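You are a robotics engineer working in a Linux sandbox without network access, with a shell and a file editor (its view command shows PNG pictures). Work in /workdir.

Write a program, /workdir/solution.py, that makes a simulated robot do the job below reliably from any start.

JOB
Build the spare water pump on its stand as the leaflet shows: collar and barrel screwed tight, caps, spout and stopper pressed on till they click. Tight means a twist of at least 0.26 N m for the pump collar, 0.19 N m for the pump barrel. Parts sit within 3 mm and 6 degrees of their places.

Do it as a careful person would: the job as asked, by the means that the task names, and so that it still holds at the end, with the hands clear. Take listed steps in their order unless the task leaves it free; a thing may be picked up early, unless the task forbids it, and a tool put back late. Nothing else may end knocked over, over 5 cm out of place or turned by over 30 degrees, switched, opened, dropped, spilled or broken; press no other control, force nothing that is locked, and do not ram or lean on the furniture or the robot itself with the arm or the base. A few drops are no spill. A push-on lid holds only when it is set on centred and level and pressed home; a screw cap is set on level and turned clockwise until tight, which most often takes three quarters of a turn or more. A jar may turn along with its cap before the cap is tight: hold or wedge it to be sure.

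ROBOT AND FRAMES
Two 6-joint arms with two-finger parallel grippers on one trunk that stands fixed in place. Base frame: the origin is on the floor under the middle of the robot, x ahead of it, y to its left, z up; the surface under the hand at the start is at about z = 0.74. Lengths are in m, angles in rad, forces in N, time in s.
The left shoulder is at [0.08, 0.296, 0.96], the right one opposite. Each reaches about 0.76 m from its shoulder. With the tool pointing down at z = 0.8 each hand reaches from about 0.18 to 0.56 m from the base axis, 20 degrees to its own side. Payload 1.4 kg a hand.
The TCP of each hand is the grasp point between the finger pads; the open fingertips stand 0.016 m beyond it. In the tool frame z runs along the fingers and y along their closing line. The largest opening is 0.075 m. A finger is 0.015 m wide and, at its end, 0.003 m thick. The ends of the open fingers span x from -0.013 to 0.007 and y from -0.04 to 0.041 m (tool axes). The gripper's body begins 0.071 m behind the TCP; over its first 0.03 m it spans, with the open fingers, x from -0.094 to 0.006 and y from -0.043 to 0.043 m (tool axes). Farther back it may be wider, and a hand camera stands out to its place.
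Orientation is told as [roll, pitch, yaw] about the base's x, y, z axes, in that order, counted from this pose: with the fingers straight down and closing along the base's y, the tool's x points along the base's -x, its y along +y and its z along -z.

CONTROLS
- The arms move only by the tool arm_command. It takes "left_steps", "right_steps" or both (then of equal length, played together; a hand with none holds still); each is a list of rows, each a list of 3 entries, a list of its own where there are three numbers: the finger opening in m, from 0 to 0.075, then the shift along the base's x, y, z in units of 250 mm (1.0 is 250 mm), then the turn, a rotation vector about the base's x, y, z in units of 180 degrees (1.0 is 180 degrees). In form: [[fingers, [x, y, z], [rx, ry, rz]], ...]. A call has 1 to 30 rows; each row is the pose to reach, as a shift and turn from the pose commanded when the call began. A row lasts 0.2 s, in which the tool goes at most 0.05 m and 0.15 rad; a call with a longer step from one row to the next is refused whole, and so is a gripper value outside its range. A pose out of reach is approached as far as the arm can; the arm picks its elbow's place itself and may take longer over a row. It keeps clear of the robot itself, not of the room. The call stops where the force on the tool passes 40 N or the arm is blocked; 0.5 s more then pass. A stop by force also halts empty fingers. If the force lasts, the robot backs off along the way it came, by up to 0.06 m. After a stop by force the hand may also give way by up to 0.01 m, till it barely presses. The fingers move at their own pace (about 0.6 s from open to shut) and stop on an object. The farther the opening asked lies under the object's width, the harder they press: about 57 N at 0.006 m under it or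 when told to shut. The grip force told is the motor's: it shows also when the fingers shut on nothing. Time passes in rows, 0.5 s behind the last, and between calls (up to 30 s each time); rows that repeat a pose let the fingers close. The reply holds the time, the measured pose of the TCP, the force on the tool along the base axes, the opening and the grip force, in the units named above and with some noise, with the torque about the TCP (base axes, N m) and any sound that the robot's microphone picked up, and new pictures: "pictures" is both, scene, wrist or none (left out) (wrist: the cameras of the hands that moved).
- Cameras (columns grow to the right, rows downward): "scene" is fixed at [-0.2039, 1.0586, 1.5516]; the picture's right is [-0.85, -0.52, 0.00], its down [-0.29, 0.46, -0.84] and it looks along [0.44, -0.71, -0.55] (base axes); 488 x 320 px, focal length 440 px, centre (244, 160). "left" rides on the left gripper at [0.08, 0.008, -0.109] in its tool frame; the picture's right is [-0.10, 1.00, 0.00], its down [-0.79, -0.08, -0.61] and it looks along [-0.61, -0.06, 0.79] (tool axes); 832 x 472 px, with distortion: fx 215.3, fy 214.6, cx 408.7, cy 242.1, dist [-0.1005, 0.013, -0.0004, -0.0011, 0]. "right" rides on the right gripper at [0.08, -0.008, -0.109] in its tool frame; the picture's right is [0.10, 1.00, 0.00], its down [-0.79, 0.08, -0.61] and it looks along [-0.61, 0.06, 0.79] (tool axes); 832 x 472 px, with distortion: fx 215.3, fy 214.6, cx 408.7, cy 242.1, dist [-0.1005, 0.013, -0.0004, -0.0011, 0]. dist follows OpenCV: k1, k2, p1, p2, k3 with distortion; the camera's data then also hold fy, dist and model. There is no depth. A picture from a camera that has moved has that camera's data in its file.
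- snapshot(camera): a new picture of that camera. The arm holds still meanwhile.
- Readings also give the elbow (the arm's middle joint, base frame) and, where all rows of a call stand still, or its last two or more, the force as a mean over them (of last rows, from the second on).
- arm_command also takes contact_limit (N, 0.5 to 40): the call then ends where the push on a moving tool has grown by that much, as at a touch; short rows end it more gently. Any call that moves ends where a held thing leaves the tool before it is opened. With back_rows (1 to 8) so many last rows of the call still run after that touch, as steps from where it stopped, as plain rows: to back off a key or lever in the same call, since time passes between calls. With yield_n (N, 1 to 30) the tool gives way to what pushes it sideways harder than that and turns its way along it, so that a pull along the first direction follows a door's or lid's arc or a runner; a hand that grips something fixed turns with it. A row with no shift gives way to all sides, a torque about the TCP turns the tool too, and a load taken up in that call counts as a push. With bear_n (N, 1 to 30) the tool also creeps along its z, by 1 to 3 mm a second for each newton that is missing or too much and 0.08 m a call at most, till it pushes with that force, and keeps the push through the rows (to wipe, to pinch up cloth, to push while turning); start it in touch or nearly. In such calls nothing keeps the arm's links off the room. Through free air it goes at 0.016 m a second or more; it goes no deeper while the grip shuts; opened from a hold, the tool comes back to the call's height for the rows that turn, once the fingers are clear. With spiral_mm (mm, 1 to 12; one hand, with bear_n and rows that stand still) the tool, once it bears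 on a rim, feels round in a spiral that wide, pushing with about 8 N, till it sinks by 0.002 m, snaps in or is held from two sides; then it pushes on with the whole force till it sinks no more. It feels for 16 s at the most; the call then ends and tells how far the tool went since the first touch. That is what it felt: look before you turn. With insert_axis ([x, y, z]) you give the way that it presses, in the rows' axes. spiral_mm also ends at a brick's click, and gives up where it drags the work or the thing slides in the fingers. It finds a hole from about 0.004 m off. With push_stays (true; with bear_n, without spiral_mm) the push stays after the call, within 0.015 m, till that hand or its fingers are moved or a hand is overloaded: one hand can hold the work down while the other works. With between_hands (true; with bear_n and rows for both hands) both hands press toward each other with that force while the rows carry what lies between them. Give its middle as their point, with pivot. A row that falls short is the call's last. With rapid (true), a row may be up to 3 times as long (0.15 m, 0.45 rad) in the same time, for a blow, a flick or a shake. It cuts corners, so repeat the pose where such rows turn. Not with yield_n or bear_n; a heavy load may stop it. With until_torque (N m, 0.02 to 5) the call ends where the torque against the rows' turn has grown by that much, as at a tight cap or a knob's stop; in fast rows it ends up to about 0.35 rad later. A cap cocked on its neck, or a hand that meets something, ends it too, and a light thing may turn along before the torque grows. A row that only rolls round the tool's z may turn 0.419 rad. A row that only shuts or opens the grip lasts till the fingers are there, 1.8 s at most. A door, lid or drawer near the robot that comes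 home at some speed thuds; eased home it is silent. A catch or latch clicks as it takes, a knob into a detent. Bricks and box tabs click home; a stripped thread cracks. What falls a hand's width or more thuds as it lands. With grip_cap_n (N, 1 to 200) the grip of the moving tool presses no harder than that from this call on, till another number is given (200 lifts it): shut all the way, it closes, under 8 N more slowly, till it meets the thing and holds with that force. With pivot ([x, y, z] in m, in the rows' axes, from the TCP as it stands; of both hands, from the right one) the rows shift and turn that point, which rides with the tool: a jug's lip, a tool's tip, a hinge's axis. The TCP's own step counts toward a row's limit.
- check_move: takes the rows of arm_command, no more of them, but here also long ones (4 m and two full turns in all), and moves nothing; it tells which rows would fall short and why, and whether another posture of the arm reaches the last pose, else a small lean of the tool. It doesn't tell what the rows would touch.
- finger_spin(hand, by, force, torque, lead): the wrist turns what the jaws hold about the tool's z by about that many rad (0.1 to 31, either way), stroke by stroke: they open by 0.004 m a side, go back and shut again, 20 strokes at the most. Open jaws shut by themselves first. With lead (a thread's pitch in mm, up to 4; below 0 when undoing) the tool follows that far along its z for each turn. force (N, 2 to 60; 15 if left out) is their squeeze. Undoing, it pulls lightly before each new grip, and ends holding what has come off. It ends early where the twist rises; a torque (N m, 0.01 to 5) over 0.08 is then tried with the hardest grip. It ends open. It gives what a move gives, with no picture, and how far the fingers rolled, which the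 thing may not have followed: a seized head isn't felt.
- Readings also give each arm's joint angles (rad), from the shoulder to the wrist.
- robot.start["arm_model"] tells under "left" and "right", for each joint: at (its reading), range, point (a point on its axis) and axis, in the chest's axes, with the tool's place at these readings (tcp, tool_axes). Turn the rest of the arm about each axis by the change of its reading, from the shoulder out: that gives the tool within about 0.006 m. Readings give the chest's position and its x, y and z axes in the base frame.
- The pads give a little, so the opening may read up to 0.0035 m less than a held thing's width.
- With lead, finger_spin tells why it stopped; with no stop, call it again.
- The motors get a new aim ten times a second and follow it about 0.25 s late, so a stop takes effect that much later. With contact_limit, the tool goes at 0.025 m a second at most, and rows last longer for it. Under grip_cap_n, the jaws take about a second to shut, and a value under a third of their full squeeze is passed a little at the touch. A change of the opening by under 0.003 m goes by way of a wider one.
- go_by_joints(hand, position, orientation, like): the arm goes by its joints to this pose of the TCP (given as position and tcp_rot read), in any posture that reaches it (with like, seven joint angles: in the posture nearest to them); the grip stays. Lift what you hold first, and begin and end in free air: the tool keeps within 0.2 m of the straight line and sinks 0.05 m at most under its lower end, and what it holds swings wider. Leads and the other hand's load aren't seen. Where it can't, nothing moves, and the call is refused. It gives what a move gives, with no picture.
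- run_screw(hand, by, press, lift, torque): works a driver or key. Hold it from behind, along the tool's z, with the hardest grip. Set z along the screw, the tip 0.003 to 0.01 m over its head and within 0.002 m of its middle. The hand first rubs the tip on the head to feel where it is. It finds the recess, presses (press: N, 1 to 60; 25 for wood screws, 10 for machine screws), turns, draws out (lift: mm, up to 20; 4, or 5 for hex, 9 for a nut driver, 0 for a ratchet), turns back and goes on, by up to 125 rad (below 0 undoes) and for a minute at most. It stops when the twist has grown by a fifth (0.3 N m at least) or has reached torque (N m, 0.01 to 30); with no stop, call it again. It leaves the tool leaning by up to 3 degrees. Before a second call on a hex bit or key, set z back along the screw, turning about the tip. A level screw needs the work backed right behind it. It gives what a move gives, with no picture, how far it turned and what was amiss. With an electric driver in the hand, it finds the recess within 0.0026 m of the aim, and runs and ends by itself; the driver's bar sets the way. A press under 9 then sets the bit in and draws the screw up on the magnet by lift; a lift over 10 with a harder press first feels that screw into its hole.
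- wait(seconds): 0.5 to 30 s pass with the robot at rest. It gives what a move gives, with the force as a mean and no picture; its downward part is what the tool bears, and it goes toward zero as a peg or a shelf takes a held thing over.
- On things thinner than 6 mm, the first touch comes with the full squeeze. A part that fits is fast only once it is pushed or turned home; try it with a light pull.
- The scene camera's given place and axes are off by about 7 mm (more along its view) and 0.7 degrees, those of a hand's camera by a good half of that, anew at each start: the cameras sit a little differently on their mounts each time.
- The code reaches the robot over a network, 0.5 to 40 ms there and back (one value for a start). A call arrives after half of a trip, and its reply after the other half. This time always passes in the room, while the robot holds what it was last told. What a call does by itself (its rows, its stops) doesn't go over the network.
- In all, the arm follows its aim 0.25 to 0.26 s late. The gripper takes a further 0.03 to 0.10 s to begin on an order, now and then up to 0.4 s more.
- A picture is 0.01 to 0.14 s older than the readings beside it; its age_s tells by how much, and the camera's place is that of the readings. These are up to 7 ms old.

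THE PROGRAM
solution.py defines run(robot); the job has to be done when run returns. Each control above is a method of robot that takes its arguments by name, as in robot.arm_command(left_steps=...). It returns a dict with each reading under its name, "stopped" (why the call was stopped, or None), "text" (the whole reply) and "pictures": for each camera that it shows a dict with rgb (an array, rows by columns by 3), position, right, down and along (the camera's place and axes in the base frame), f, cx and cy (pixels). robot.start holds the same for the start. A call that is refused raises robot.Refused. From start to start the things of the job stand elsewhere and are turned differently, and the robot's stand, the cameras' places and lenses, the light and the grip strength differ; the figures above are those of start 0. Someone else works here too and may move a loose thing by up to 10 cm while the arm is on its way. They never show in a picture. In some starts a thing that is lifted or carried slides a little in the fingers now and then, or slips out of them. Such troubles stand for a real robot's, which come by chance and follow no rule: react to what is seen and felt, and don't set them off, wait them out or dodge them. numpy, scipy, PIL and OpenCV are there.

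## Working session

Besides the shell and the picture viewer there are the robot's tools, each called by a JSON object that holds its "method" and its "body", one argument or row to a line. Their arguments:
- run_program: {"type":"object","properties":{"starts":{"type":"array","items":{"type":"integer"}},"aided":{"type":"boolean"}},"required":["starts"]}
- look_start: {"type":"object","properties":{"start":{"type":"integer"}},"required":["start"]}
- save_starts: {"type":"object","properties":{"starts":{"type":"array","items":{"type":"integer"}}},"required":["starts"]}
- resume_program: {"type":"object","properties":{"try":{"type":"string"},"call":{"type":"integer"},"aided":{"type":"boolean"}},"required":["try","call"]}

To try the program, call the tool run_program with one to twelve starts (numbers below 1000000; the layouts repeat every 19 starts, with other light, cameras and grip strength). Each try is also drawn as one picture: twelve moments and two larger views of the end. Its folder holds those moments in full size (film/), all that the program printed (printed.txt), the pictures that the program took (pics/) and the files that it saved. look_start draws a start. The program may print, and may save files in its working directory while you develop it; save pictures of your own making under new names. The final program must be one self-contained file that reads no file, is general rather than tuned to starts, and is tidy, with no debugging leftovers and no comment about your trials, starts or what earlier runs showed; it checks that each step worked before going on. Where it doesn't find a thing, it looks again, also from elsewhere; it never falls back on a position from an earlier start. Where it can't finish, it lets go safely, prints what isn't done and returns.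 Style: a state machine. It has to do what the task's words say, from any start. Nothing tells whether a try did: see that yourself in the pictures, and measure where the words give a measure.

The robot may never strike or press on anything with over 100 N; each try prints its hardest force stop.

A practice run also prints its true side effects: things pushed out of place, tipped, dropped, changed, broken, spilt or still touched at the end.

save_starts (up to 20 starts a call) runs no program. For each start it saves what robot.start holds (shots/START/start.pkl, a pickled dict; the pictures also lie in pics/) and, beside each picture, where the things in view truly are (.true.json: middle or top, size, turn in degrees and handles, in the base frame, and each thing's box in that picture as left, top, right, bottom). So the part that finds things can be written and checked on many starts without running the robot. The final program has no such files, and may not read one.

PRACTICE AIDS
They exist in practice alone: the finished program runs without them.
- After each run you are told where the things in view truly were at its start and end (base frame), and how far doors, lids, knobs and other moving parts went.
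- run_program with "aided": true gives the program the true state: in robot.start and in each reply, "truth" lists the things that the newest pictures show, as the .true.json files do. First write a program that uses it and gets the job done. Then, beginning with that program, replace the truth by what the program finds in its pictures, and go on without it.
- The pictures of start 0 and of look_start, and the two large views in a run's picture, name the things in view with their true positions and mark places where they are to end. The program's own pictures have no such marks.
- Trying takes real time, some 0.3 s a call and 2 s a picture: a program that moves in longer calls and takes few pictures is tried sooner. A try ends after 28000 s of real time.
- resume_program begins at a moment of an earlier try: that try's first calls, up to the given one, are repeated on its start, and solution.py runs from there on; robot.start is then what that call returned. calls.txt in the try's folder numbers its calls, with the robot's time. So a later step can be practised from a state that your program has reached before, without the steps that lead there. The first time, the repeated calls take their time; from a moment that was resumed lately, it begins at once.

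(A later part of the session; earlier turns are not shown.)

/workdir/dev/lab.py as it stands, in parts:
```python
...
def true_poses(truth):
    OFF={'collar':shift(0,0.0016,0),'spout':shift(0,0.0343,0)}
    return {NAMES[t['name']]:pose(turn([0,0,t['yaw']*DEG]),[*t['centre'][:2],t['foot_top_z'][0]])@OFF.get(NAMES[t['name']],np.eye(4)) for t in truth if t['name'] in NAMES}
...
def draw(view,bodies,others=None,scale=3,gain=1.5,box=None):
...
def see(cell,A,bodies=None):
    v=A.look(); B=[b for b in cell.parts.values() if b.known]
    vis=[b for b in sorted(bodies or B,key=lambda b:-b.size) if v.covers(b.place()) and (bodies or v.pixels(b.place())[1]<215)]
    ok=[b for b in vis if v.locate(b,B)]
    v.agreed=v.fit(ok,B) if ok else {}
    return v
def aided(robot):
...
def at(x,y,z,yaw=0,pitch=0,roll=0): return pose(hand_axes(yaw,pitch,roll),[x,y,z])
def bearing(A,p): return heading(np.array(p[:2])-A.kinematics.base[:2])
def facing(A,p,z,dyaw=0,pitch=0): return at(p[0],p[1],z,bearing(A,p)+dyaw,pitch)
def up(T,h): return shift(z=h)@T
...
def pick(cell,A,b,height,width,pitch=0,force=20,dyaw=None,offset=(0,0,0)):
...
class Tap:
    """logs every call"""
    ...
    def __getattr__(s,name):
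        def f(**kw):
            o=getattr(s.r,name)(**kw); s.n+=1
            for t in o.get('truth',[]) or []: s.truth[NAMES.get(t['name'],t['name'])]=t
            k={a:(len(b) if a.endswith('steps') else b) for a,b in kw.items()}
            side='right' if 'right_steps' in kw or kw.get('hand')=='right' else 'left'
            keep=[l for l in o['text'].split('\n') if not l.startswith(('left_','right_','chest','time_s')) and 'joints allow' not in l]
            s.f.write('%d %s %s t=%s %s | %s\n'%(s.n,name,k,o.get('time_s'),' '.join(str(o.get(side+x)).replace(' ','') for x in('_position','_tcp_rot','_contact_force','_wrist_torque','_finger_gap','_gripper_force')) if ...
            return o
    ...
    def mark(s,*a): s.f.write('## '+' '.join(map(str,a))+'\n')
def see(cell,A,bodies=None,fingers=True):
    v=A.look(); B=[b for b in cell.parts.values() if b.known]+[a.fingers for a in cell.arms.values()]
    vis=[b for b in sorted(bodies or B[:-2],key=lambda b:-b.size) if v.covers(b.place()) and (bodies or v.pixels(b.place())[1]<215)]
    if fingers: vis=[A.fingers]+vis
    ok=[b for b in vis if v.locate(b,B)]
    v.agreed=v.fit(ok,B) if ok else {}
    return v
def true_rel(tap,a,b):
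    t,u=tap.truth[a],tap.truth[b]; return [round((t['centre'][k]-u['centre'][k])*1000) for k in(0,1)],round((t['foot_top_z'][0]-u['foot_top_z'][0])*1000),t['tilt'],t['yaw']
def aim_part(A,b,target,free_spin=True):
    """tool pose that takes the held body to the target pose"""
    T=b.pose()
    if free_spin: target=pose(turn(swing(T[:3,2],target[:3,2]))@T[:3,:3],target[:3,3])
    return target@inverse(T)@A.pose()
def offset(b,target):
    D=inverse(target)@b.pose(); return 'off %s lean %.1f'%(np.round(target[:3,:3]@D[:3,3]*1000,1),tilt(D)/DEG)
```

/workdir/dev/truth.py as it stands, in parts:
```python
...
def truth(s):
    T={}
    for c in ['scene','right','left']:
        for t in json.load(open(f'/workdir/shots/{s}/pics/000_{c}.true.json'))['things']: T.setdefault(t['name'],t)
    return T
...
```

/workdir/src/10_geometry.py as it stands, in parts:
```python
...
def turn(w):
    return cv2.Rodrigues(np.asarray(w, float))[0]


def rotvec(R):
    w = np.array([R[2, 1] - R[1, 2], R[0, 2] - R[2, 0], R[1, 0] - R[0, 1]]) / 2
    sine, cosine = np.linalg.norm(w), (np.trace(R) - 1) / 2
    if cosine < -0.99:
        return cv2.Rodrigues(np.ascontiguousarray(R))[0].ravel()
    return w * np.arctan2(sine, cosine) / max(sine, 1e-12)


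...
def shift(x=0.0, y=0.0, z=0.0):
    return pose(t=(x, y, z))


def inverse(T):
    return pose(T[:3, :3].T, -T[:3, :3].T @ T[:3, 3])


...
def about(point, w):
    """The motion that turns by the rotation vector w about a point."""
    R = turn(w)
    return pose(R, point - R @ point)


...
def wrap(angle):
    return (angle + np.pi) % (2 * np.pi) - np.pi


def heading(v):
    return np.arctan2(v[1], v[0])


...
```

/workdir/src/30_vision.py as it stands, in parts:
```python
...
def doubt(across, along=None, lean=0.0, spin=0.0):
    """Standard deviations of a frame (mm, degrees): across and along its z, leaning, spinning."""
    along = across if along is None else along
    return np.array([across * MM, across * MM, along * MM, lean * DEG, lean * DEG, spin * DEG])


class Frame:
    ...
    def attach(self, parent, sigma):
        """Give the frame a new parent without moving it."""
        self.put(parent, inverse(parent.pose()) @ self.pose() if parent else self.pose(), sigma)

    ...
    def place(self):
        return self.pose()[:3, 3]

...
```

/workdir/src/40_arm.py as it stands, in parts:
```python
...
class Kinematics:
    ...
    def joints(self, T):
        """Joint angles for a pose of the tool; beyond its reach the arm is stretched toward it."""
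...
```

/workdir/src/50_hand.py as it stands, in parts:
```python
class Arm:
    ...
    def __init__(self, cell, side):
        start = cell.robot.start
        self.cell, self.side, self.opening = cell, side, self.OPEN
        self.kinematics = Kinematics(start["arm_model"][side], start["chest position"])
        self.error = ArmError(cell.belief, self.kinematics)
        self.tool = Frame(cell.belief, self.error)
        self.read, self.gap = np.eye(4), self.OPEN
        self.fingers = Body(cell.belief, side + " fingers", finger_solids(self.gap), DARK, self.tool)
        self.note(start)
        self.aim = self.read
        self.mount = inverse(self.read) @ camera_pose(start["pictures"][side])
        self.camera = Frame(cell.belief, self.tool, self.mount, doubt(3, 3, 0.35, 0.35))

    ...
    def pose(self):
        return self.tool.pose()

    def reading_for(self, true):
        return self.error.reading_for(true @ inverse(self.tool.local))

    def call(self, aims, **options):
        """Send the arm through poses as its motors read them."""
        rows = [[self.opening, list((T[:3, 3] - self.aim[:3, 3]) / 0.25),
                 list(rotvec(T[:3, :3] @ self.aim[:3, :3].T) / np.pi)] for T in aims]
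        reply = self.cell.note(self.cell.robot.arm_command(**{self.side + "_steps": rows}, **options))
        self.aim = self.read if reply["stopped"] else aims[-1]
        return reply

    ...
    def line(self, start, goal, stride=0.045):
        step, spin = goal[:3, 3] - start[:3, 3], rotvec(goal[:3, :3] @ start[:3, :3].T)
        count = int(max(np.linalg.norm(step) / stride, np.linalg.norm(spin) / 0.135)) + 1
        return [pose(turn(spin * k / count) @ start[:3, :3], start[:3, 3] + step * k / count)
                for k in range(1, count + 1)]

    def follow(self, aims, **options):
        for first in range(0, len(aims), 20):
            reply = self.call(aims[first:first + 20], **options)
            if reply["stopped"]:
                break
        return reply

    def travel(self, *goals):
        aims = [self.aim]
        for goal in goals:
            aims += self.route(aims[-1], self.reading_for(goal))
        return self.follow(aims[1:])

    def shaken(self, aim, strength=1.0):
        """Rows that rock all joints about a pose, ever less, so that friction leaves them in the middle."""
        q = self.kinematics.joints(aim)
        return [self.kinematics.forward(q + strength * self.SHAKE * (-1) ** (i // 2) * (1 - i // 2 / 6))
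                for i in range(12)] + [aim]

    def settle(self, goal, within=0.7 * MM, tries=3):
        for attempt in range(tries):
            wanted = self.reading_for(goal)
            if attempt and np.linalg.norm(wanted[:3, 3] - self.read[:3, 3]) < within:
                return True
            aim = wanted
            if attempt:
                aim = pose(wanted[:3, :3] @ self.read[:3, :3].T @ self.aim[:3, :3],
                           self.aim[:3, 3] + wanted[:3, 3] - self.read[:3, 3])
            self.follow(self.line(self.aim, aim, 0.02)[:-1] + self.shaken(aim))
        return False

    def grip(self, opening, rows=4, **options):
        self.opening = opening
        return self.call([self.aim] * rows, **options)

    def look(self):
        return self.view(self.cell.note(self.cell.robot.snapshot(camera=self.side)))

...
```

View /workdir/v/a.png

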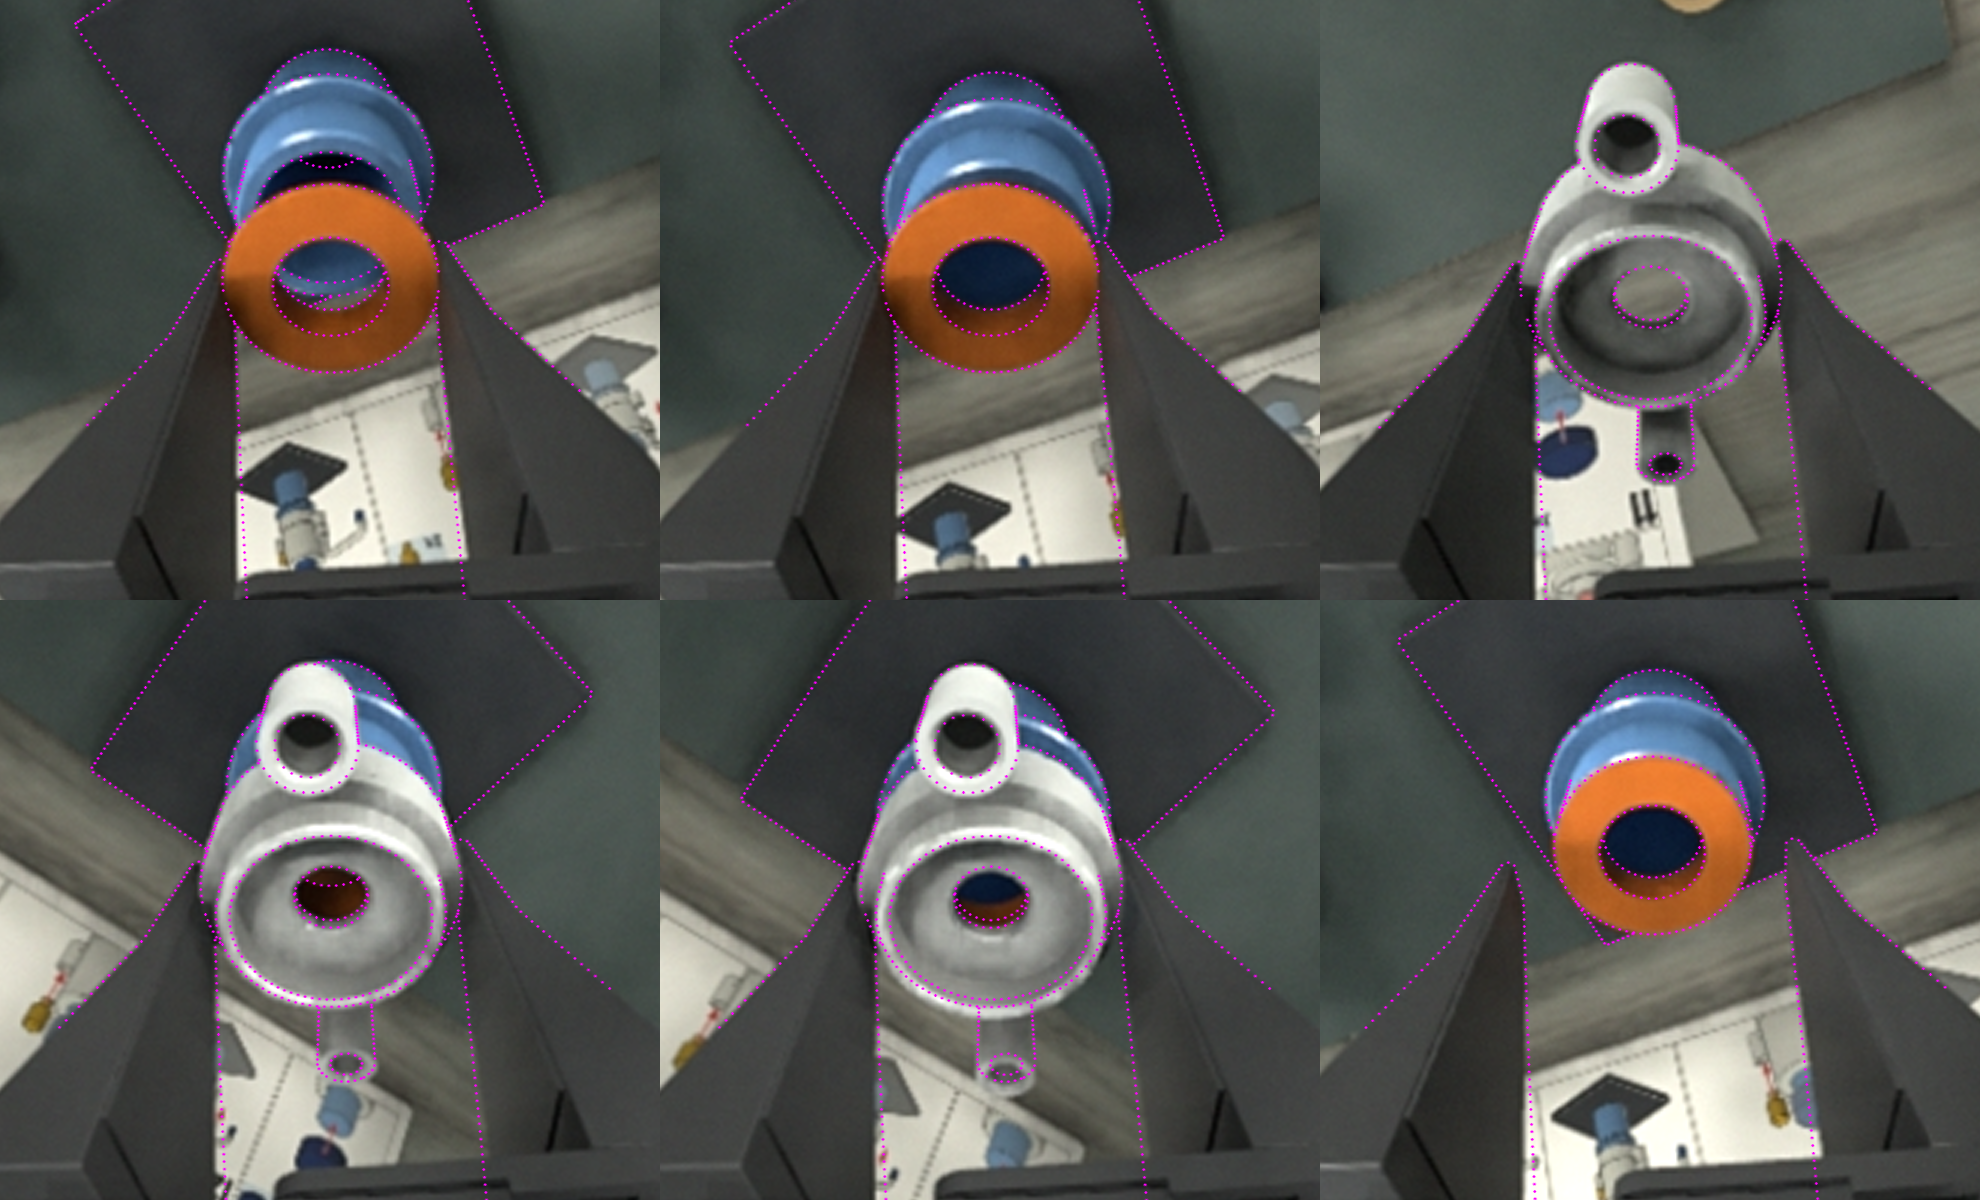

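```bash
cd /workdir; python3 - <<'E'
p='/workdir/dev/lab.py'; s=open(p).read()
s=s.replace("""' / '.join(keep)[:600])); s.f.flush()""","""str(o.get('stopped') or '')+' / '.join(keep)[:600])); s.f.flush()""")
s+='''
def checkpoint(cell,name):
    r=cell.robot; cell.robot=None; rep=cell.reply; cell.reply=None
    pickle.dump((cell,r.n,r.truth),open('/workdir/ck/%s.pkl'%name,'wb')); cell.robot=r; cell.reply=rep; print('CHECKPOINT',name,r.n)
def restore(robot,name):
    cell,n,tr=pickle.load(open('/workdir/ck/%s.pkl'%name,'rb')); robot.n=n; robot.truth=tr; cell.robot=robot; return cell
K=[0]
def shot(cell,A,bs,tag=''):
    v=see(cell,A,bs); K[0]+=1
    cv2.imwrite('s%02d.png'%K[0],draw(v,bs+[A.fingers],[b for b in cell.parts.values() if b.known]+[A.fingers],box=(300,110,520,330))[...,::-1])
    cell.robot.mark('shot',K[0],tag,{b.name:float(round(a,2)) for b,a in v.agreed.items()}); return v
def bring(cell,A,b,seat,hover,refs,dyaw=0,pitch=0):
    cell.robot.mark('bring',b.name); S=cell.parts['stand']
    H=A.pose().copy(); H[2,3]=max(0.90,H[2,3]+0.06); A.follow(A.line(A.aim,A.reading_for(H),0.03)); shot(cell,A,[b],'held')
    G=facing(A,S.place(),0.9,dyaw,pitch); G=pose(G[:3,:3],G[:3,3]+up(seat(),hover)[:3,3]-(G@b.local)[:3,3])
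    H[2,3]=G[2,3]+0.015
    A.travel(H,up(G,0.015)); shot(cell,A,[b]+refs,'over')
    A.settle(aim_part(A,b,up(seat(),hover)),tries=2); shot(cell,A,[b]+refs,'hover')
    A.settle(aim_part(A,b,up(seat(),hover)),tries=3); print(b.name,offset(b,up(seat(),hover)),true_rel(cell.robot,b.name,'stand'))
def leave(cell,A,b,w,refs=()):
    S=cell.parts['stand']
    A.grip(min(0.075,w+0.014)); b.attach(S,doubt(1,3,1,3)); A.follow(A.line(A.aim,up(A.pose()*0+A.read,0.04),0.02)); shot(cell,A,[b,S,*refs],'left'); print('END',b.name,true_rel(cell.robot,b.name,'stand'),b.local[:3,3]*1000)
'''
open(p,'w').write(s)
p='/workdir/src/50_hand.py'; s=open(p).read()
a=s.index('    def settle('); b=s.index('    def grip(')
s=s[:a]+'''    def settle(self, goal, within=0.6 * MM, tries=3):
        for _ in range(tries):
            wanted = self.reading_for(goal)
            aim = pose(turn(self.lag[3:]) @ wanted[:3, :3], wanted[:3, 3] + self.lag[:3])
            self.follow(self.line(self.aim, aim, 0.02)[:-1] + self.shaken(aim))
            lag = np.r_[aim[:3, 3] - self.read[:3, 3], rotvec(aim[:3, :3] @ self.read[:3, :3].T)]
            self.lag = self.lag + 0.7 * (lag - self.lag)
            miss = wanted[:3, 3] - self.read[:3, 3]
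            if np.linalg.norm(miss * [1, 1, 0.4]) < within:
                return True
        return False

'''+s[b:]
s=s.replace("        self.aim = self.read\n        self.mount","        self.aim, self.lag = self.read, np.zeros(6)\n        self.mount")
open(p,'w').write(s)
E
mkdir -p ck; cat > solution.py <<'E'
import sys; sys.path.insert(0,'/workdir/dev')
from lab import *
def run(robot):
    robot=Tap(robot); cell=aided(robot); L,R=cell.arms['left'],cell.arms['right']; P=cell.parts; S=P['stand']; A=L
    R.travel(at(0.25,-0.3,0.98))
    for T in (at(0.33,0.25,0.92,0.6),at(0.4,0.15,0.92,-1.2,-0.3)):
        L.travel(T); see(cell,L)
    if S.place()[0]<0.3:
        pick(cell,L,S,0.086,0.048,force=200,dyaw=0)
        for h in range(6):
            o=L.call([up(L.aim,0.01)]); print(L.read[:3,3],L.force,o['stopped'])
        L.follow(L.line(L.aim,about(L.aim[:3,3],[0,0,0.7])@shift(0.05,0.08,0)@L.aim,0.015));print(L.read[:3,3],L.force)
        L.follow(L.line(L.aim,shift(0,0,-0.06)@L.aim,0.01));print(L.read[:3,3],L.force)
        L.grip(0.075); L.follow(L.line(L.aim,up(L.aim,0.06)))
        return
    b=P['seal']; pick(cell,A,b,0.022,0.047); seat=lambda:S.pose()@shift(z=0.082)
    bring(cell,A,b,seat,0.011,[S])
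    A.follow(A.line(A.aim,up(A.aim,-0.016),0.003)); print(offset(b,seat()),A.force)
    leave(cell,A,b,0.047)
    b=P['collar']; pick(cell,A,b,0.026,0.057,force=50,dyaw=wrap(2*(heading(b.pose()[:3,1])-bearing(A,b.place())))/2); seat=lambda:S.pose()@shift(z=0.076)
    bring(cell,A,b,seat,0.020,[S,P['seal']],dyaw=1.7)
    checkpoint(cell,'collar')
    for i in range(8):
        A.call([up(A.aim,-0.004)]); print(offset(b,seat()),A.force)
    for stroke in range(3):
        c=S.place()
        for i in range(16):
            o=A.call([about(c,[0,0,-np.pi/32*k])@A.aim for k in(1,2)])
            if i%4==3: A.look()
            print(stroke,i,offset(b,seat()),A.force,A.torque,'yaw %.2f %.2f'%(heading(A.read[:3,0]),heading(A.aim[:3,0])),true_rel(robot,b.name,'stand') if i%4==3 else '',robot.truth['stand']['yaw'],o['stopped'] or '')
        G=about(c,[0,0,np.pi])@A.pose(); A.grip(0.075); A.travel(up(A.pose(),0.045),up(G,0.045)); A.settle(up(G,0.035),tries=1); A.settle(G,tries=2); A.grip(0,rows=7); A.call([up(A.aim,-0.005)])
    A.grip(0.075); A.travel(up(A.pose(),0.045))
E
```

```text
(no output)
```

{"method": "run_program", "body": {
  "starts": [0,1],
  "aided": true
}}

```text
start 0: the program ran to its end; ended at 191 s after 132 calls; force stops 0; side effects: none; picture: runs/014_start0/film.png
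truly, at the start (base frame, m): pump stand middle [0.428, 0.158, 0.794], turned -179.0 degrees; neck seal middle [0.293, 0.393, 0.754], turned 64.0 degrees; dip tube middle [0.223, 0.268, 0.791], turned 111.0 degrees; valve pin middle [0.248, 0.33, 0.758], turned 155.0 degrees; coil spring middle [0.269, 0.205, 0.766], turned -142.0 degrees; pump bellows middle [0.275, 0.085, 0.769], turned -76.0 degrees; pump plunger middle [0.336, 0.032, 0.769], turned 179.0 degrees; pump collar middle [0.475, 0.396, 0.766], turned -108.0 degrees; valve cap middle [0.292, 0.143, 0.76], turned 155.0 degrees; pump barrel middle [0.403, -0.029, 0.774], turned -94.0 degrees; push cap middle [0.324, -0.077, 0.758], turned -34.0 degrees; pump spout middle [0.308, -0.141, 0.784], turned -90.0 degrees; vent stopper middle [0.217, 0.069, 0.761], turned 55.0 degrees; pump board middle [0.342, 0.099, 0.759], turned -90.0 degrees; pump leaflet middle [0.665, 0.138, 0.873], turned -90.0 degrees
truly, at the end (base frame, m): pump stand middle [0.427, 0.158, 0.794], turned -179.0 degrees; neck seal middle [0.427, 0.158, 0.836], turned 21.0 degrees; dip tube middle [0.223, 0.268, 0.791], turned 111.0 degrees; valve pin middle [0.248, 0.33, 0.758], turned 155.0 degrees; coil spring middle [0.269, 0.205, 0.766], turned -142.0 degrees; pump bellows middle [0.275, 0.085, 0.769], turned -76.0 degrees; pump plunger middle [0.336, 0.032, 0.769], turned 179.0 degrees; pump collar middle [0.428, 0.16, 0.845], turned 169.0 degrees; valve cap middle [0.292, 0.143, 0.76], turned 155.0 degrees; pump barrel middle [0.403, -0.029, 0.774], turned -94.0 degrees; push cap middle [0.324, -0.077, 0.758], turned -34.0 degrees; pump spout middle [0.308, -0.141, 0.784], turned -90.0 degrees; vent stopper middle [0.217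, 0.069, 0.761], turned 55.0 degrees; pump board middle [0.342, 0.099, 0.759], turned -90.0 degrees; pump leaflet middle [0.665, 0.138, 0.873], turned -90.0 degrees; white lead middle [0.444, -0.49, 0.743]
 yaw 3.06 3.05  -179.0 
1 7 off [1.3 0.6 1.6] lean 9.8 [ 3.5 -2.9  2.9] [0.36 0.12 0.07] yaw 2.87 2.85 ([1, -1], 81, 0, 76.0) -179.0 
1 8 off [1.5 0.8 1. ] lean 10.5 [-1.4 -1.3  1.4] [ 0.42 -0.12  0.09] yaw 2.67 2.65  -179.0 
1 9 off [1.4 0.6 1.4] lean 10.7 [ 6.4 -4.4  1.2] [0.29 0.11 0.11] yaw 2.47 2.46  -179.0 
1 10 off [1.5 0.  0.9] lean 11.2 [ 3.1 -2.4  5. ] [ 0.21 -0.07  0.06] yaw 2.28 2.26  -179.0 
1 11 off [ 0.8 -1.2  1.4] lean 11.7 [ 4.7 -2.4  3.3] [-0.09  0.39  0.14] yaw 2.08 2.07 ([1, -2], 80, 0, 32.0) -179.0 
1 12 off [ 0.8 -1.5  1. ] lean 12.1 [ 6.1 -2.9  3.1] [-0.09  0.85  0.12] yaw 1.89 1.87  -179.0 
1 13 off [ 0.3 -2.   1. ] lean 12.7 [ 3.1 -1.4  2.3] [-0.07  0.81  0.11] yaw 1.69 1.67  -179.0 
1 14 off [-0.4 -2.1  1.2] lean 13.0 [ 3.8 -2.   3.3] [0.07 1.09 0.17] yaw 1.50 1.48  -179.0 
1 15 off [-0.7 -0.8  1.2] lean 13.0 [ 7.6 -4.   3.2] [0.28 1.18 0.15] yaw 1.30 1.28 ([0, -2], 80, 0, -13.0) -179.0 
2 0 off [-1.2  0.5  1.8] lean 12.7 [ 4.6 -1.6  3.4] [0.26 0.41 0.08] yaw -2.04 -2.05  -179.0 
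2 1 off [-0.7  1.1  1.7] lean 12.7 [ 6.1 -4.1  3.4] [0.31 0.54 0.12] yaw -2.23 -2.24  -179.0 
2 2 off [-1.   0.7  1.4] lean 13.2 [ 4.5 -2.   1.6] [0.18 0.31 0.09] yaw -2.43 -2.44  -179.0 
2 3 off [-0.5  0.4  1.1] lean 13.6 [ 3.8 -2.3  3.2] [0.21 0.19 0.07] yaw -2.63 -2.64 ([-2, -1], 80, 0, -57.0) -179.0 
2 4 off [0.1 1.  0.7] lean 14.3 [ 4.4 -3.4  3.4] [0.35 0.24 0.04] yaw -2.83 -2.83  -179.0 
2 5 off [0.4 0.7 0.6] lean 14.7 [ 3.5 -3.3  3.3] [0.34 0.18 0.07] yaw -3.02 -3.03  -179.0 
2 6 off [0.7 0.6 0.9] lean 15.5 [ 4.2 -3.   4.1] [0.34 0.16 0.08] yaw 3.07 3.06  -179.0 
2 7 off [0.9 1.2 0.9] lean 16.0 [ 4.7 -2.   2.6] [0.18 0.17 0.12] yaw 2.87 2.86 ([-2, 0], 79, 0, -103.0) -179.0 
2 8 off [0.8 0.7 0.5] lean 16.6 [ 3.3 -1.5  2.8] [0.06 0.16 0.07] yaw 2.68 2.67  -179.0 
2 9 off [1.  0.4 0.4] lean 17.1 [ 0.5 -0.7 -0.4] [-0.11  0.19  0.12] yaw 2.48 2.47  -179.0 
2 10 off [1.2 0.6 0.3] lean 17.6 [ 0.4 -0.4  0.5] [0.   0.12 0.05] yaw 2.29 2.27  -179.0 
2 11 off [ 0.6 -0.3  0.5] lean 18.3 [3.3 0.2 1.3] [-0.25  0.42  0.09] yaw 2.10 2.08 ([-1, 1], 79, 0, -147.0) -179.0 
2 12 off [ 0.1 -1.2  0.6] lean 19.2 [ 1.9 -0.7 -0.7] [-0.27  0.69  0.12] yaw 1.90 1.88  -179.0 
2 13 off [-0.6 -0.4  0.8] lean 19.5 [-0.8 -1.2 -0.2] [-0.02  0.73  0.13] yaw 1.70 1.68  -179.0 
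2 14 off [-1.9 -0.7  1.2] lean 19.4 [-0.6 -0.9 -0.3] [0.06 0.73 0.12] yaw 1.51 1.49  -179.0 
2 15 off [-3.2  0.1  1.9] lean 19.0 [-1.3 -0.8  0.5] [0.13 0.7  0.12] yaw 1.31 1.29 ([-1, 2], 80, 2, 169.0) -179.0

start 1: the program ran to its end; ended at 28 s after 20 calls; force stops 0; side effects: none; picture: runs/014_start1/film.png
truly, at the start (base frame, m): pump stand middle [0.273, 0.069, 0.794], turned 52.0 degrees; neck seal middle [0.314, 0.395, 0.754], turned -171.0 degrees; dip tube middle [0.489, 0.387, 0.791], turned -13.0 degrees; valve pin middle [0.297, 0.543, 0.758], turned 151.0 degrees; coil spring middle [0.468, 0.479, 0.766], turned 134.0 degrees; pump bellows middle [0.434, -0.022, 0.769], turned -66.0 degrees; pump plunger middle [0.276, -0.217, 0.769], turned -157.0 degrees; pump collar middle [0.37, 0.293, 0.766], turned 76.0 degrees; valve cap middle [0.205, 0.454, 0.76], turned -86.0 degrees; pump barrel middle [0.392, -0.226, 0.774], turned -141.0 degrees; push cap middle [0.27, 0.249, 0.758], turned 155.0 degrees; pump spout middle [0.304, -0.082, 0.784], turned -90.0 degrees; vent stopper middle [0.213, -0.118, 0.761], turned 66.0 degrees; pump board middle [0.338, 0.158, 0.759], turned -90.0 degrees; pump leaflet middle [0.665, 0.129, 0.873], turned -93.0 degrees; white lead middle [0.444, -0.44, 0.743]
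truly, at the end (base frame, m): pump stand middle [0.26, 0.156, 0.794], turned 93.0 degrees; neck seal middle [0.314, 0.395, 0.754], turned -171.0 degrees; dip tube middle [0.489, 0.387, 0.791], turned -13.0 degrees; valve pin middle [0.297, 0.543, 0.758], turned 151.0 degrees; coil spring middle [0.468, 0.479, 0.766], turned 134.0 degrees; pump bellows middle [0.434, -0.022, 0.769], turned -66.0 degrees; pump plunger middle [0.276, -0.217, 0.769], turned -157.0 degrees; pump collar middle [0.37, 0.293, 0.766], turned 76.0 degrees; valve cap middle [0.205, 0.454, 0.76], turned -86.0 degrees; pump barrel middle [0.392, -0.226, 0.774], turned -141.0 degrees; push cap middle [0.27, 0.249, 0.758], turned 155.0 degrees; pump spout middle [0.304, -0.082, 0.784], turned -90.0 degrees; vent stopper middle [0.213, -0.118, 0.761], turned 66.0 degrees; pump board middle [0.338, 0.158, 0.759], turned -90.0 degrees; white lead middle [0.444, -0.44, 0.743]; white plug middle [0.535, -0.404, 0.747], turned -90.0 degrees
pick stand gap 0.0586 58.1 None local [ 0.159  -1.5782 85.3813]
[0.2714 0.0453 0.8282] [-1.3 -0.8 -5.6] None
[0.2713 0.0451 0.8287] [ -0.9   1.5 -11.8] None
[0.269  0.0466 0.8299] [ -1.7   3.2 -15.5] None
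[0.2709 0.0445 0.8366] [  0.   -0.5 -16.4] None
[0.2706 0.0446 0.8421] [  1.3   0.7 -18.5] None
[0.2722 0.0427 0.8528] [  1.6  -1.  -18.1] None
[0.2605 0.1355 0.8665] [ -0.5  -0.2 -16.2]
[0.2615 0.1376 0.8292] [ 1.6 -0.1 -1.6]
```

```bash
cd /workdir; head -40 runs/014_start0/printed.txt | cut -c1-170; grep -v "| $" runs/014_start0/tap.txt | grep -v snapshot | grep -v '^##' | cut -c1-300 | head; grep -n "shot" runs/014_start0/tap.txt | grep '##'
```

```text
pick seal gap 0.0461 16.6 None local [ 0.8355  0.1239 22.406 ]
seal off [ 0.2 -0.7  0.2] lean 0.2 ([0, -2], 91, 2, 21.0)
off [ 0.3 -0.6  7. ] lean 0.2 [ 3.9 -0.9  4.3]
END seal ([0, 0], 82, 0, 21.0) [ 0.7223 -0.4193 84.1627]
pick collar gap 0.0559 45.2 None local [ 0.5957  0.2448 25.7044]
collar off [0.4 0.3 0.6] lean 0.1 ([0, -3], 96, 1, -14.0)
CHECKPOINT collar 39
off [ 0.7 -0.1 19.7] lean 0.2 [ 1.6 -0.3  0.1]
off [ 2.  -0.2 18.2] lean 0.5 [0.8 0.3 0.8]
off [ 2.2  0.6 15.7] lean 0.6 [ 1.2 -0.2  2. ]
off [ 1.4  0.2 12. ] lean 0.7 [-1.3  1.4  1.5]
off [0.6 0.2 9.4] lean 0.5 [1.1 0.8 1.3]
off [-0.1  0.8  6.4] lean 0.4 [0.4 0.5 3. ]
off [0.  0.9 6.2] lean 0.4 [0.2 0.8 4.6]
off [-0.1  0.6  6. ] lean 0.4 [1.8 0.2 8.4]
0 0 off [-0.2  0.   5.7] lean 1.2 [0.1 0.2 5.9] [0.53 1.08 0.09] yaw -2.04 -2.07  -179.0 
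0 1 off [-0.2 -0.5  5.4] lean 1.8 [-0.1 -1.   5.7] [0.61 0.97 0.11] yaw -2.23 -2.26  -179.0 
0 2 off [-0.1 -0.7  5.4] lean 2.2 [ 0.3 -0.6  6.3] [0.71 0.82 0.11] yaw -2.43 -2.46  -179.0 
0 3 off [ 0.4 -0.3  5.2] lean 3.0 [ 0.7 -1.   8.4] [0.72 0.63 0.11] yaw -2.63 -2.66 ([-2, -1], 83, 0, -57.0) -179.0 
0 4 off [ 0.4 -0.3  5.1] lean 3.9 [-1.2 -0.2  6.4] [0.72 0.44 0.09] yaw -2.83 -2.85  -179.0 
0 5 off [ 0.4 -0.6  4.6] lean 4.2 [-5.8  1.2  5.7] [0.17 0.01 0.1 ] yaw -3.03 -3.05  -179.0 
0 6 off [ 0.6 -0.5  5. ] lean 4.7 [-1.8 -1.   5.5] [0.39 0.1  0.09] yaw 3.05 3.04  -179.0 
0 7 off [ 0.5 -0.7  4.8] lean 5.1 [-1.9 -0.7  5. ] [0.2  0.14 0.1 ] yaw 2.86 2.84 ([-2, 0], 82, 0, -103.0) -179.0 
0 8 off [ 0.8 -0.7  4.7] lean 5.6 [-0.9  0.1  7.9] [0.06 0.02 0.12] yaw 2.66 2.64  -179.0 
0 9 off [ 0.6 -1.   4.9] lean 6.0 [ 1.8 -1.9  9.2] [ 0.09 -0.05  0.09] yaw 2.47 2.45  -179.0 
0 10 off [ 0.2 -1.2  4.8] lean 6.1 [ 1.9 -1.2  8.7] [-0.01  0.07  0.06] yaw 2.27 2.25  -179.0 
0 11 off [-0.2 -1.6  4.3] lean 6.2 [ 2.6 -1.4  9.9] [-0.27  0.29  0.14] yaw 2.08 2.05 ([-1, 1], 82, 0, -149.0) -179.0 
0 12 off [ 0.  -1.6  4.2] lean 6.5 [ 4.7 -1.9  9.1] [-0.17  0.72  0.16] yaw 1.87 1.86  -179.0 
0 13 off [ 0.  -0.9  3.5] lean 6.5 [ 1.5 -1.8  9.6] [0.02 0.24 0.09] yaw 1.68 1.66  -179.0 
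0 14 off [-0.2 -0.7  3.2] lean 6.7 [ 2.3 -1.3  8. ] [-0.04  0.19  0.1 ] yaw 1.48 1.47  -179.0 
0 15 off [-0.6 -0.5  3.1] lean 6.4 [ 4.3 -3.1  9.1] [-0.01  0.84  0.08] yaw 1.28 1.27 ([0, 1], 81, 0, 166.0) -179.0 
1 0 off [-0.7  1.   2.3] lean 6.4 [ 0.  -0.3  0. ] [0.29 0.58 0.07] yaw -2.04 -2.06  -179.0 
1 1 off [-0.3  0.6  2. ] lean 6.5 [ 3.7 -2.7  3.1] [0.33 0.58 0.07] yaw -2.23 -2.25  -179.0 
1 2 off [-0.   1.1  2.1] lean 7.0 [ 4.6 -0.7  2.2] [0.42 0.56 0.05] yaw -2.43 -2.45  -179.0 
1 3 off [0.3 0.5 2. ] lean 7.6 [ 5.5 -2.3  2.7] [0.38 0.39 0.08] yaw -2.63 -2.65 ([1, 1], 81, 0, 122.0) -179.0 
1 4 off [0.8 1.4 1.7] lean 8.1 [ 4.  -3.1  3.7] [0.5  0.33 0.12] yaw -2.83 -2.84  -179.0 
1 5 off [1.2 1.6 1.6] lean 8.5 [ 6.2 -3.6  3.9] [0.76 0.3  0.13] yaw -3.03 -3.04  -179.0 
1 6 off [1.3 1.1 1.3] lean 9.2 [ 3.4 -2.   3. ] [0.4  0.19 0.11] yaw 3.06 3.05  -179.0 
1 7 off [1.3 0.6 1.6] lean 9.8 [ 3.5 -2.9  2.9] [0.36 0.12 0.07] yaw 2.87 2.85 ([1, -1], 81, 0, 76.0) -179.0 
1 8 off [1.5 0.8 1. ] lean 10.5 [-1.4 -1.3  1.4] [ 0.42 -0.12  0.09] yaw 2.67 2.65  -179.0 
15:## shot 1 held {'left fingers': 0.71, 'seal': 0.86}
18:## shot 2 over {'left fingers': 0.55, 'stand': 0.43, 'seal': 0.87}
22:## shot 3 hover {'left fingers': 0.44, 'stand': 0.41, 'seal': 0.92}
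30:## shot 4 left {'left fingers': 0.48, 'stand': 0.4, 'seal': 0.96}
40:## shot 5 held {'left fingers': 0.69, 'collar': 0.76}
43:## shot 6 over {'left fingers': 0.72, 'stand': 0.47, 'collar': 0.88}
47:## shot 7 hover {'left fingers': 0.66, 'stand': 0.45, 'collar': 0.9}
```

```bash
cd /workdir; cat > solution.py <<'E'
import sys; sys.path.insert(0,'/workdir/dev')
from lab import *
def run(robot):
    robot=Tap(robot); cell=restore(robot,'collar'); L,R=cell.arms['left'],cell.arms['right']; P=cell.parts; S=P['stand']; A=L
    b=P['collar']; seat=lambda:S.pose()@shift(z=0.076); G0=A.pose().copy(); c=S.place()
    G0=aim_part(A,b,up(seat(),0.007))
    A.follow(A.line(A.aim,A.reading_for(up(G0,-0.016)),0.003)); print(offset(b,seat()),A.force)
    for stroke in range(6):
        line=''
        for i in range(8):
            o=A.call([A.reading_for(about(c,[0,0,-np.pi/32*(4*i+k)])@up(G0,-0.014)) for k in(1,2,3,4)])
            line+=' %.2f/%.0f'%(A.torque[2],(A.kinematics.joints(A.aim)[5]-A.kinematics.joints(A.read)[5])*1000)+(o['stopped'] or '')
        A.look(); print(stroke,line,A.force,true_rel(robot,b.name,'stand'),robot.truth['stand']['yaw'])
        A.grip(0.075); A.travel(up(A.pose(),0.045),up(G0,0.045)); A.settle(up(G0,0.035),tries=1); G0=up(G0,-0.0012); A.settle(G0,tries=2); A.grip(0,rows=7)
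    A.grip(0.075); A.travel(up(A.pose(),0.045))
E
```

```text
(no output)
```

{"method": "resume_program", "body": {
  "try": "014_start0",
  "call": 39,
  "aided": true
}}

```text
start 0: the program ran to its end; ended at 282 s after 99 calls; force stops 0; side effects: pump body is still touched; picture: runs/015_start0/film.png
truly, at the start (base frame, m): pump stand middle [0.428, 0.158, 0.794], turned -179.0 degrees; neck seal middle [0.293, 0.393, 0.754], turned 64.0 degrees; dip tube middle [0.223, 0.268, 0.791], turned 111.0 degrees; valve pin middle [0.248, 0.33, 0.758], turned 155.0 degrees; coil spring middle [0.269, 0.205, 0.766], turned -142.0 degrees; pump bellows middle [0.275, 0.085, 0.769], turned -76.0 degrees; pump plunger middle [0.336, 0.032, 0.769], turned 179.0 degrees; pump collar middle [0.475, 0.396, 0.766], turned -108.0 degrees; valve cap middle [0.292, 0.143, 0.76], turned 155.0 degrees; pump barrel middle [0.403, -0.029, 0.774], turned -94.0 degrees; push cap middle [0.324, -0.077, 0.758], turned -34.0 degrees; pump spout middle [0.308, -0.141, 0.784], turned -90.0 degrees; vent stopper middle [0.217, 0.069, 0.761], turned 55.0 degrees; pump board middle [0.342, 0.099, 0.759], turned -90.0 degrees; pump leaflet middle [0.665, 0.138, 0.873], turned -90.0 degrees
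truly, at the end (base frame, m): pump stand middle [0.406, 0.17, 0.799], turned 111.0 degrees; dip tube middle [0.223, 0.268, 0.791], turned 111.0 degrees; valve pin middle [0.248, 0.33, 0.758], turned 155.0 degrees; coil spring middle [0.269, 0.205, 0.766], turned -142.0 degrees; pump bellows middle [0.275, 0.085, 0.769], turned -76.0 degrees; pump plunger middle [0.336, 0.032, 0.769], turned 179.0 degrees; pump collar middle [0.406, 0.167, 0.848], turned -106.0 degrees; valve cap middle [0.292, 0.143, 0.76], turned 155.0 degrees; pump barrel middle [0.403, -0.029, 0.774], turned -94.0 degrees; push cap middle [0.324, -0.077, 0.758], turned -34.0 degrees; pump spout middle [0.308, -0.141, 0.784], turned -90.0 degrees; vent stopper middle [0.217, 0.069, 0.761], turned 54.0 degrees; pump board middle [0.342, 0.099, 0.759], turned -90.0 degrees; pump leaflet middle [0.665, 0.138, 0.873], turned -90.0 degrees; white lead middle [0.444, -0.49, 0.743]
off [-0.2  0.3  6.1] lean 0.6 [4.1 0.8 9.1]
0  0.11/-27 0.10/-21 0.11/-17 0.09/-12 0.08/-14 0.07/-14 0.09/-9 0.08/-15 [ 2.7 -2.1  7.4] ([0, 1], 81, 0, 167.0) -179.0
1  0.10/-7 0.14/-21 0.11/-19 0.11/-12 0.07/-12 0.11/-18 0.10/-7 0.07/-7 [ 5.  -2.9  8.4] ([0, -2], 80, 0, -12.0) -179.0
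2  0.11/-16 0.12/-21 0.09/-18 0.10/-11 0.07/-15 0.13/-11 0.08/-8 0.11/-13 [ 3.7 -3.3  6.1] ([0, 1], 78, 0, 169.0) -179.0
3  0.06/-15 0.09/-10 0.10/-14 0.08/-13 0.07/-11 0.07/-13 0.11/-7 0.07/-11 [ 2.5 -2.2  7.7] ([0, -2], 77, 0, -9.0) -179.0
4  0.91/-82 1.08/-123 1.46/-158 1.14/-139 1.13/-147 1.44/-180 1.59/-181 1.45/-166 [ 0.5 -8.3  9.6] ([-1, 2], 77, 0, -149.0) 65.0
5  0.78/-104 1.72/-187 1.77/-178 1.77/-186 1.95/-203 1.90/-216 1.35/-172 1.23/-162 [-2.7 -0.3 14.2] ([1, 0], 77, 0, 99.0) -44.0
```

```bash
cd /workdir; grep -v "| $" runs/015_start0/tap.txt | grep -v snapshot | grep -v '^##' | cut -c1-300 | head -5
cat >> dev/lab.py <<'E'
def screw(cell,A,b,G0,limit,strokes=6,push=0.014,first=True):
    S=cell.parts['stand']; robot=cell.robot
    for stroke in range(strokes):
        c=S.place()
        if stroke or not first:
            A.grip(0.075); A.travel(up(A.pose(),0.045),up(G0,0.045)); see(cell,A,[S]); G0=up(G0,-0.0015); G0[:2,3]=S.place()[:2]; A.settle(up(G0,0.035),tries=1); A.settle(G0,tries=2); A.grip(0,rows=7)
        o=A.call([A.reading_for(about(c,[0,0,-np.pi/30*k])@up(G0,-push)) for k in range(1,30)],until_torque=limit)
        t=A.torque[2]; A.look(); print(stroke,o['stopped'],t,A.force,true_rel(robot,b.name,'stand'),robot.truth['stand']['yaw'])
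        if o['stopped']: break
def push(cell,A,b,seat,n,step=0.004,maxf=40):
    line=''
    for i in range(n):
        o=A.call([up(A.aim,-step/2),up(A.aim,-step)]); D=inverse(seat())@b.pose()
        line+=' (%.1f,%.1f,%.1f|%.0fN)'%(*(b.place()-seat()[:3,3])*1000,A.force[2])+('CLICK' if 'click' in o['text'] else '')
        if A.force[2]>maxf or 'click' in o['text'] or o['stopped']: break
    print(line,o['stopped'] or '')
E
cat > solution.py <<'E'
import sys; sys.path.insert(0,'/workdir/dev')
from lab import *
def run(robot):
    robot=Tap(robot); cell=restore(robot,'collar'); L,R=cell.arms['left'],cell.arms['right']; P=cell.parts; S=P['stand']; A=L
    C=b=P['collar']; seat=lambda:S.pose()@shift(z=0.076)
    G0=aim_part(A,b,up(seat(),0.007))
    A.follow(A.line(A.aim,A.reading_for(up(G0,-0.016)),0.003))
    screw(cell,A,b,G0,0.3)
    A.grip(0.075); A.travel(up(A.pose(),0.045)); A.look()
    C.put(S,inverse(S.pose())@true_poses([robot.truth['collar']])['collar'],doubt(0.5,0.5,0.3,2)); shot(cell,A,[C,S]); print(C.local[:3,3])
    checkpoint(cell,'c2')
    on=lambda h:(lambda:C.pose()@shift(z=h*MM))
    b=P['tube']; pick(cell,A,b,0.0925,0.021,pitch=-0.15); seat=on(19.4-70)
    bring(cell,A,b,seat,0.074,[S,C],pitch=-0.15); push(cell,A,b,seat,5,maxf=10); push(cell,A,b,seat,7,step=0.01,maxf=8); leave(cell,A,b,0.017,[C])
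    b=P['pin']; pick(cell,A,b,0.027,0.013); seat=on(23.4)
    bring(cell,A,b,seat,0.013,[S,C,P['tube']]); push(cell,A,b,seat,7,maxf=6); leave(cell,A,b,0.009,[C])
    b=P['valve cap']; pick(cell,A,b,0.028,0.027,force=50); seat=on(23)
    bring(cell,A,b,seat,0.021,[S,C,P['tube']]); push(cell,A,b,seat,16,maxf=35); leave(cell,A,b,0.024,[C])
    b=P['spring']; pick(cell,A,b,0.04,0.033); seat=on(19.4)
    bring(cell,A,b,seat,0.030,[S,C]); push(cell,A,b,seat,12,maxf=7); leave(cell,A,b,0.033,[C])
    b=P['bellows']; pick(cell,A,b,0.042,0.04); seat=on(19.4)
    bring(cell,A,b,seat,0.038,[S,C]); push(cell,A,b,seat,14,maxf=7); leave(cell,A,b,0.04,[C])
    b=P['plunger']; pick(cell,A,b,0.042,0.034,pitch=-0.1); seat=on(54)
    bring(cell,A,b,seat,0.009,[S,C],pitch=-0.1); push(cell,A,b,seat,8,maxf=7); leave(cell,A,b,0.034,[C])
    checkpoint(cell,'c3')
E
```

```text
(no output)
```

{"method": "resume_program", "body": {
  "try": "014_start0",
  "call": 39,
  "aided": true
}}

```text
start 0: the program crashed; ended at 206 s after 58 calls; force stops 0; side effects: none; picture: runs/016_start0/film.png
truly, at the start (base frame, m): pump stand middle [0.428, 0.158, 0.794], turned -179.0 degrees; neck seal middle [0.293, 0.393, 0.754], turned 64.0 degrees; dip tube middle [0.223, 0.268, 0.791], turned 111.0 degrees; valve pin middle [0.248, 0.33, 0.758], turned 155.0 degrees; coil spring middle [0.269, 0.205, 0.766], turned -142.0 degrees; pump bellows middle [0.275, 0.085, 0.769], turned -76.0 degrees; pump plunger middle [0.336, 0.032, 0.769], turned 179.0 degrees; pump collar middle [0.475, 0.396, 0.766], turned -108.0 degrees; valve cap middle [0.292, 0.143, 0.76], turned 155.0 degrees; pump barrel middle [0.403, -0.029, 0.774], turned -94.0 degrees; push cap middle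 [0.324, -0.077, 0.758], turned -34.0 degrees; pump spout middle [0.308, -0.141, 0.784], turned -90.0 degrees; vent stopper middle [0.217, 0.069, 0.761], turned 55.0 degrees; pump board middle [0.342, 0.099, 0.759], turned -90.0 degrees; pump leaflet middle [0.665, 0.138, 0.873], turned -90.0 degrees
truly, at the end (base frame, m): pump stand middle [0.428, 0.157, 0.794], turned -178.0 degrees; dip tube middle [0.223, 0.268, 0.791], turned 111.0 degrees; valve pin middle [0.248, 0.33, 0.758], turned 155.0 degrees; coil spring middle [0.269, 0.205, 0.766], turned -142.0 degrees; pump bellows middle [0.275, 0.085, 0.769], turned -76.0 degrees; pump plunger middle [0.336, 0.032, 0.769], turned 179.0 degrees; pump collar middle [0.427, 0.156, 0.843], turned -22.0 degrees; valve cap middle [0.292, 0.143, 0.76], turned 155.0 degrees; pump barrel middle [0.403, -0.029, 0.774], turned -94.0 degrees; push cap middle [0.324, -0.077, 0.758], turned -34.0 degrees; pump spout middle [0.308, -0.141, 0.784], turned -90.0 degrees; vent stopper middle [0.217, 0.069, 0.761], turned 55.0 degrees; pump board middle [0.342, 0.099, 0.759], turned -90.0 degrees; white lead middle [0.444, -0.49, 0.743]; white plug middle [0.535, -0.454, 0.747], turned -90.0 degrees; white plug middle [0.535, -0.526, 0.747], turned -90.0 degrees
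0 None 0.09 [ 4.1 -2.5  7.9] ([0, 1], 81, 0, 173.0) -179.0
1 None 0.1 [ 2.6 -1.2  7.8] ([0, -2], 80, 0, 1.0) -179.0
2 None 0.06 [ 4.2 -1.9  8.4] ([0, 1], 79, 0, -173.0) -179.0
3 None 0.08 [ 1.7 -0.8  7.4] ([0, -2], 77, 0, 13.0) -179.0
4 stopped in row 8 (left hand): the torque grew by the amount asked; the commanded pose is now the measured one -0.16 [3.2 0.2 2.1] ([-1, -1], 77, 0, -22.0) -178.0
[0.0012 0.0003 0.0772]
CHECKPOINT c2 85
pick tube gap 0.0 41.5 None local [ 25.2168   2.0596 141.5911]
Traceback (most recent call last):
  File "solution.py", line 14, in run
    bring(cell,A,b,seat,0.074,[S,C],pitch=-0.15); push(cell,A,b,seat,5,maxf=10); push(cell,A,b,seat,7,step=0.01,maxf=8); leave(cell,A,b,0.017,[C])
    ~~~~~^^^^^^^^^^^^^^^^^^^^^^^^^^^^^^^^^^^^^^^
  File "/workdir/dev/lab.py", line 124, in bring
    A.settle(aim_part(A,b,up(seat(),hover)),tries=2); shot(cell,A,[b]+refs,'hover')
    ~~~~~~~~^^^^^^^^^^^^^^^^^^^^^^^^^^^^^^^^^^^^^^^^
  File "/workdir/src/50_hand.py", line 96, in settle
    self.follow(self.line(self.aim, aim, 0.02)[:-1] + self.shaken(aim))
    ~~~~~~~~~~~^^^^^^^^^^^^^^^^^^^^^^^^^^^^^^^^^^^^^^^^^^^^^^^^^^^^^^^^
  File "/workdir/src/50_hand.py", line 75, in follow
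    reply = self.call(aims[first:first + 20], **options)
  File "/workdir/src/50_hand.py", line 48, in call
    reply = self.cell.note(self.cell.robot.arm_command(**{self.side + "_steps": rows}, **options))
                           ~~~~~~~~~~~~~~~~~~~~~~~~~~~^^^^^^^^^^^^^^^^^^^^^^^^^^^^^^^^^^^^^^^^^^^
  File "/workdir/dev/lab.py", line 82, in f
    o=getattr(s.r,name)(**kw); s.n+=1
Refused: row 9 steps farther than a row can; nothing moved
```

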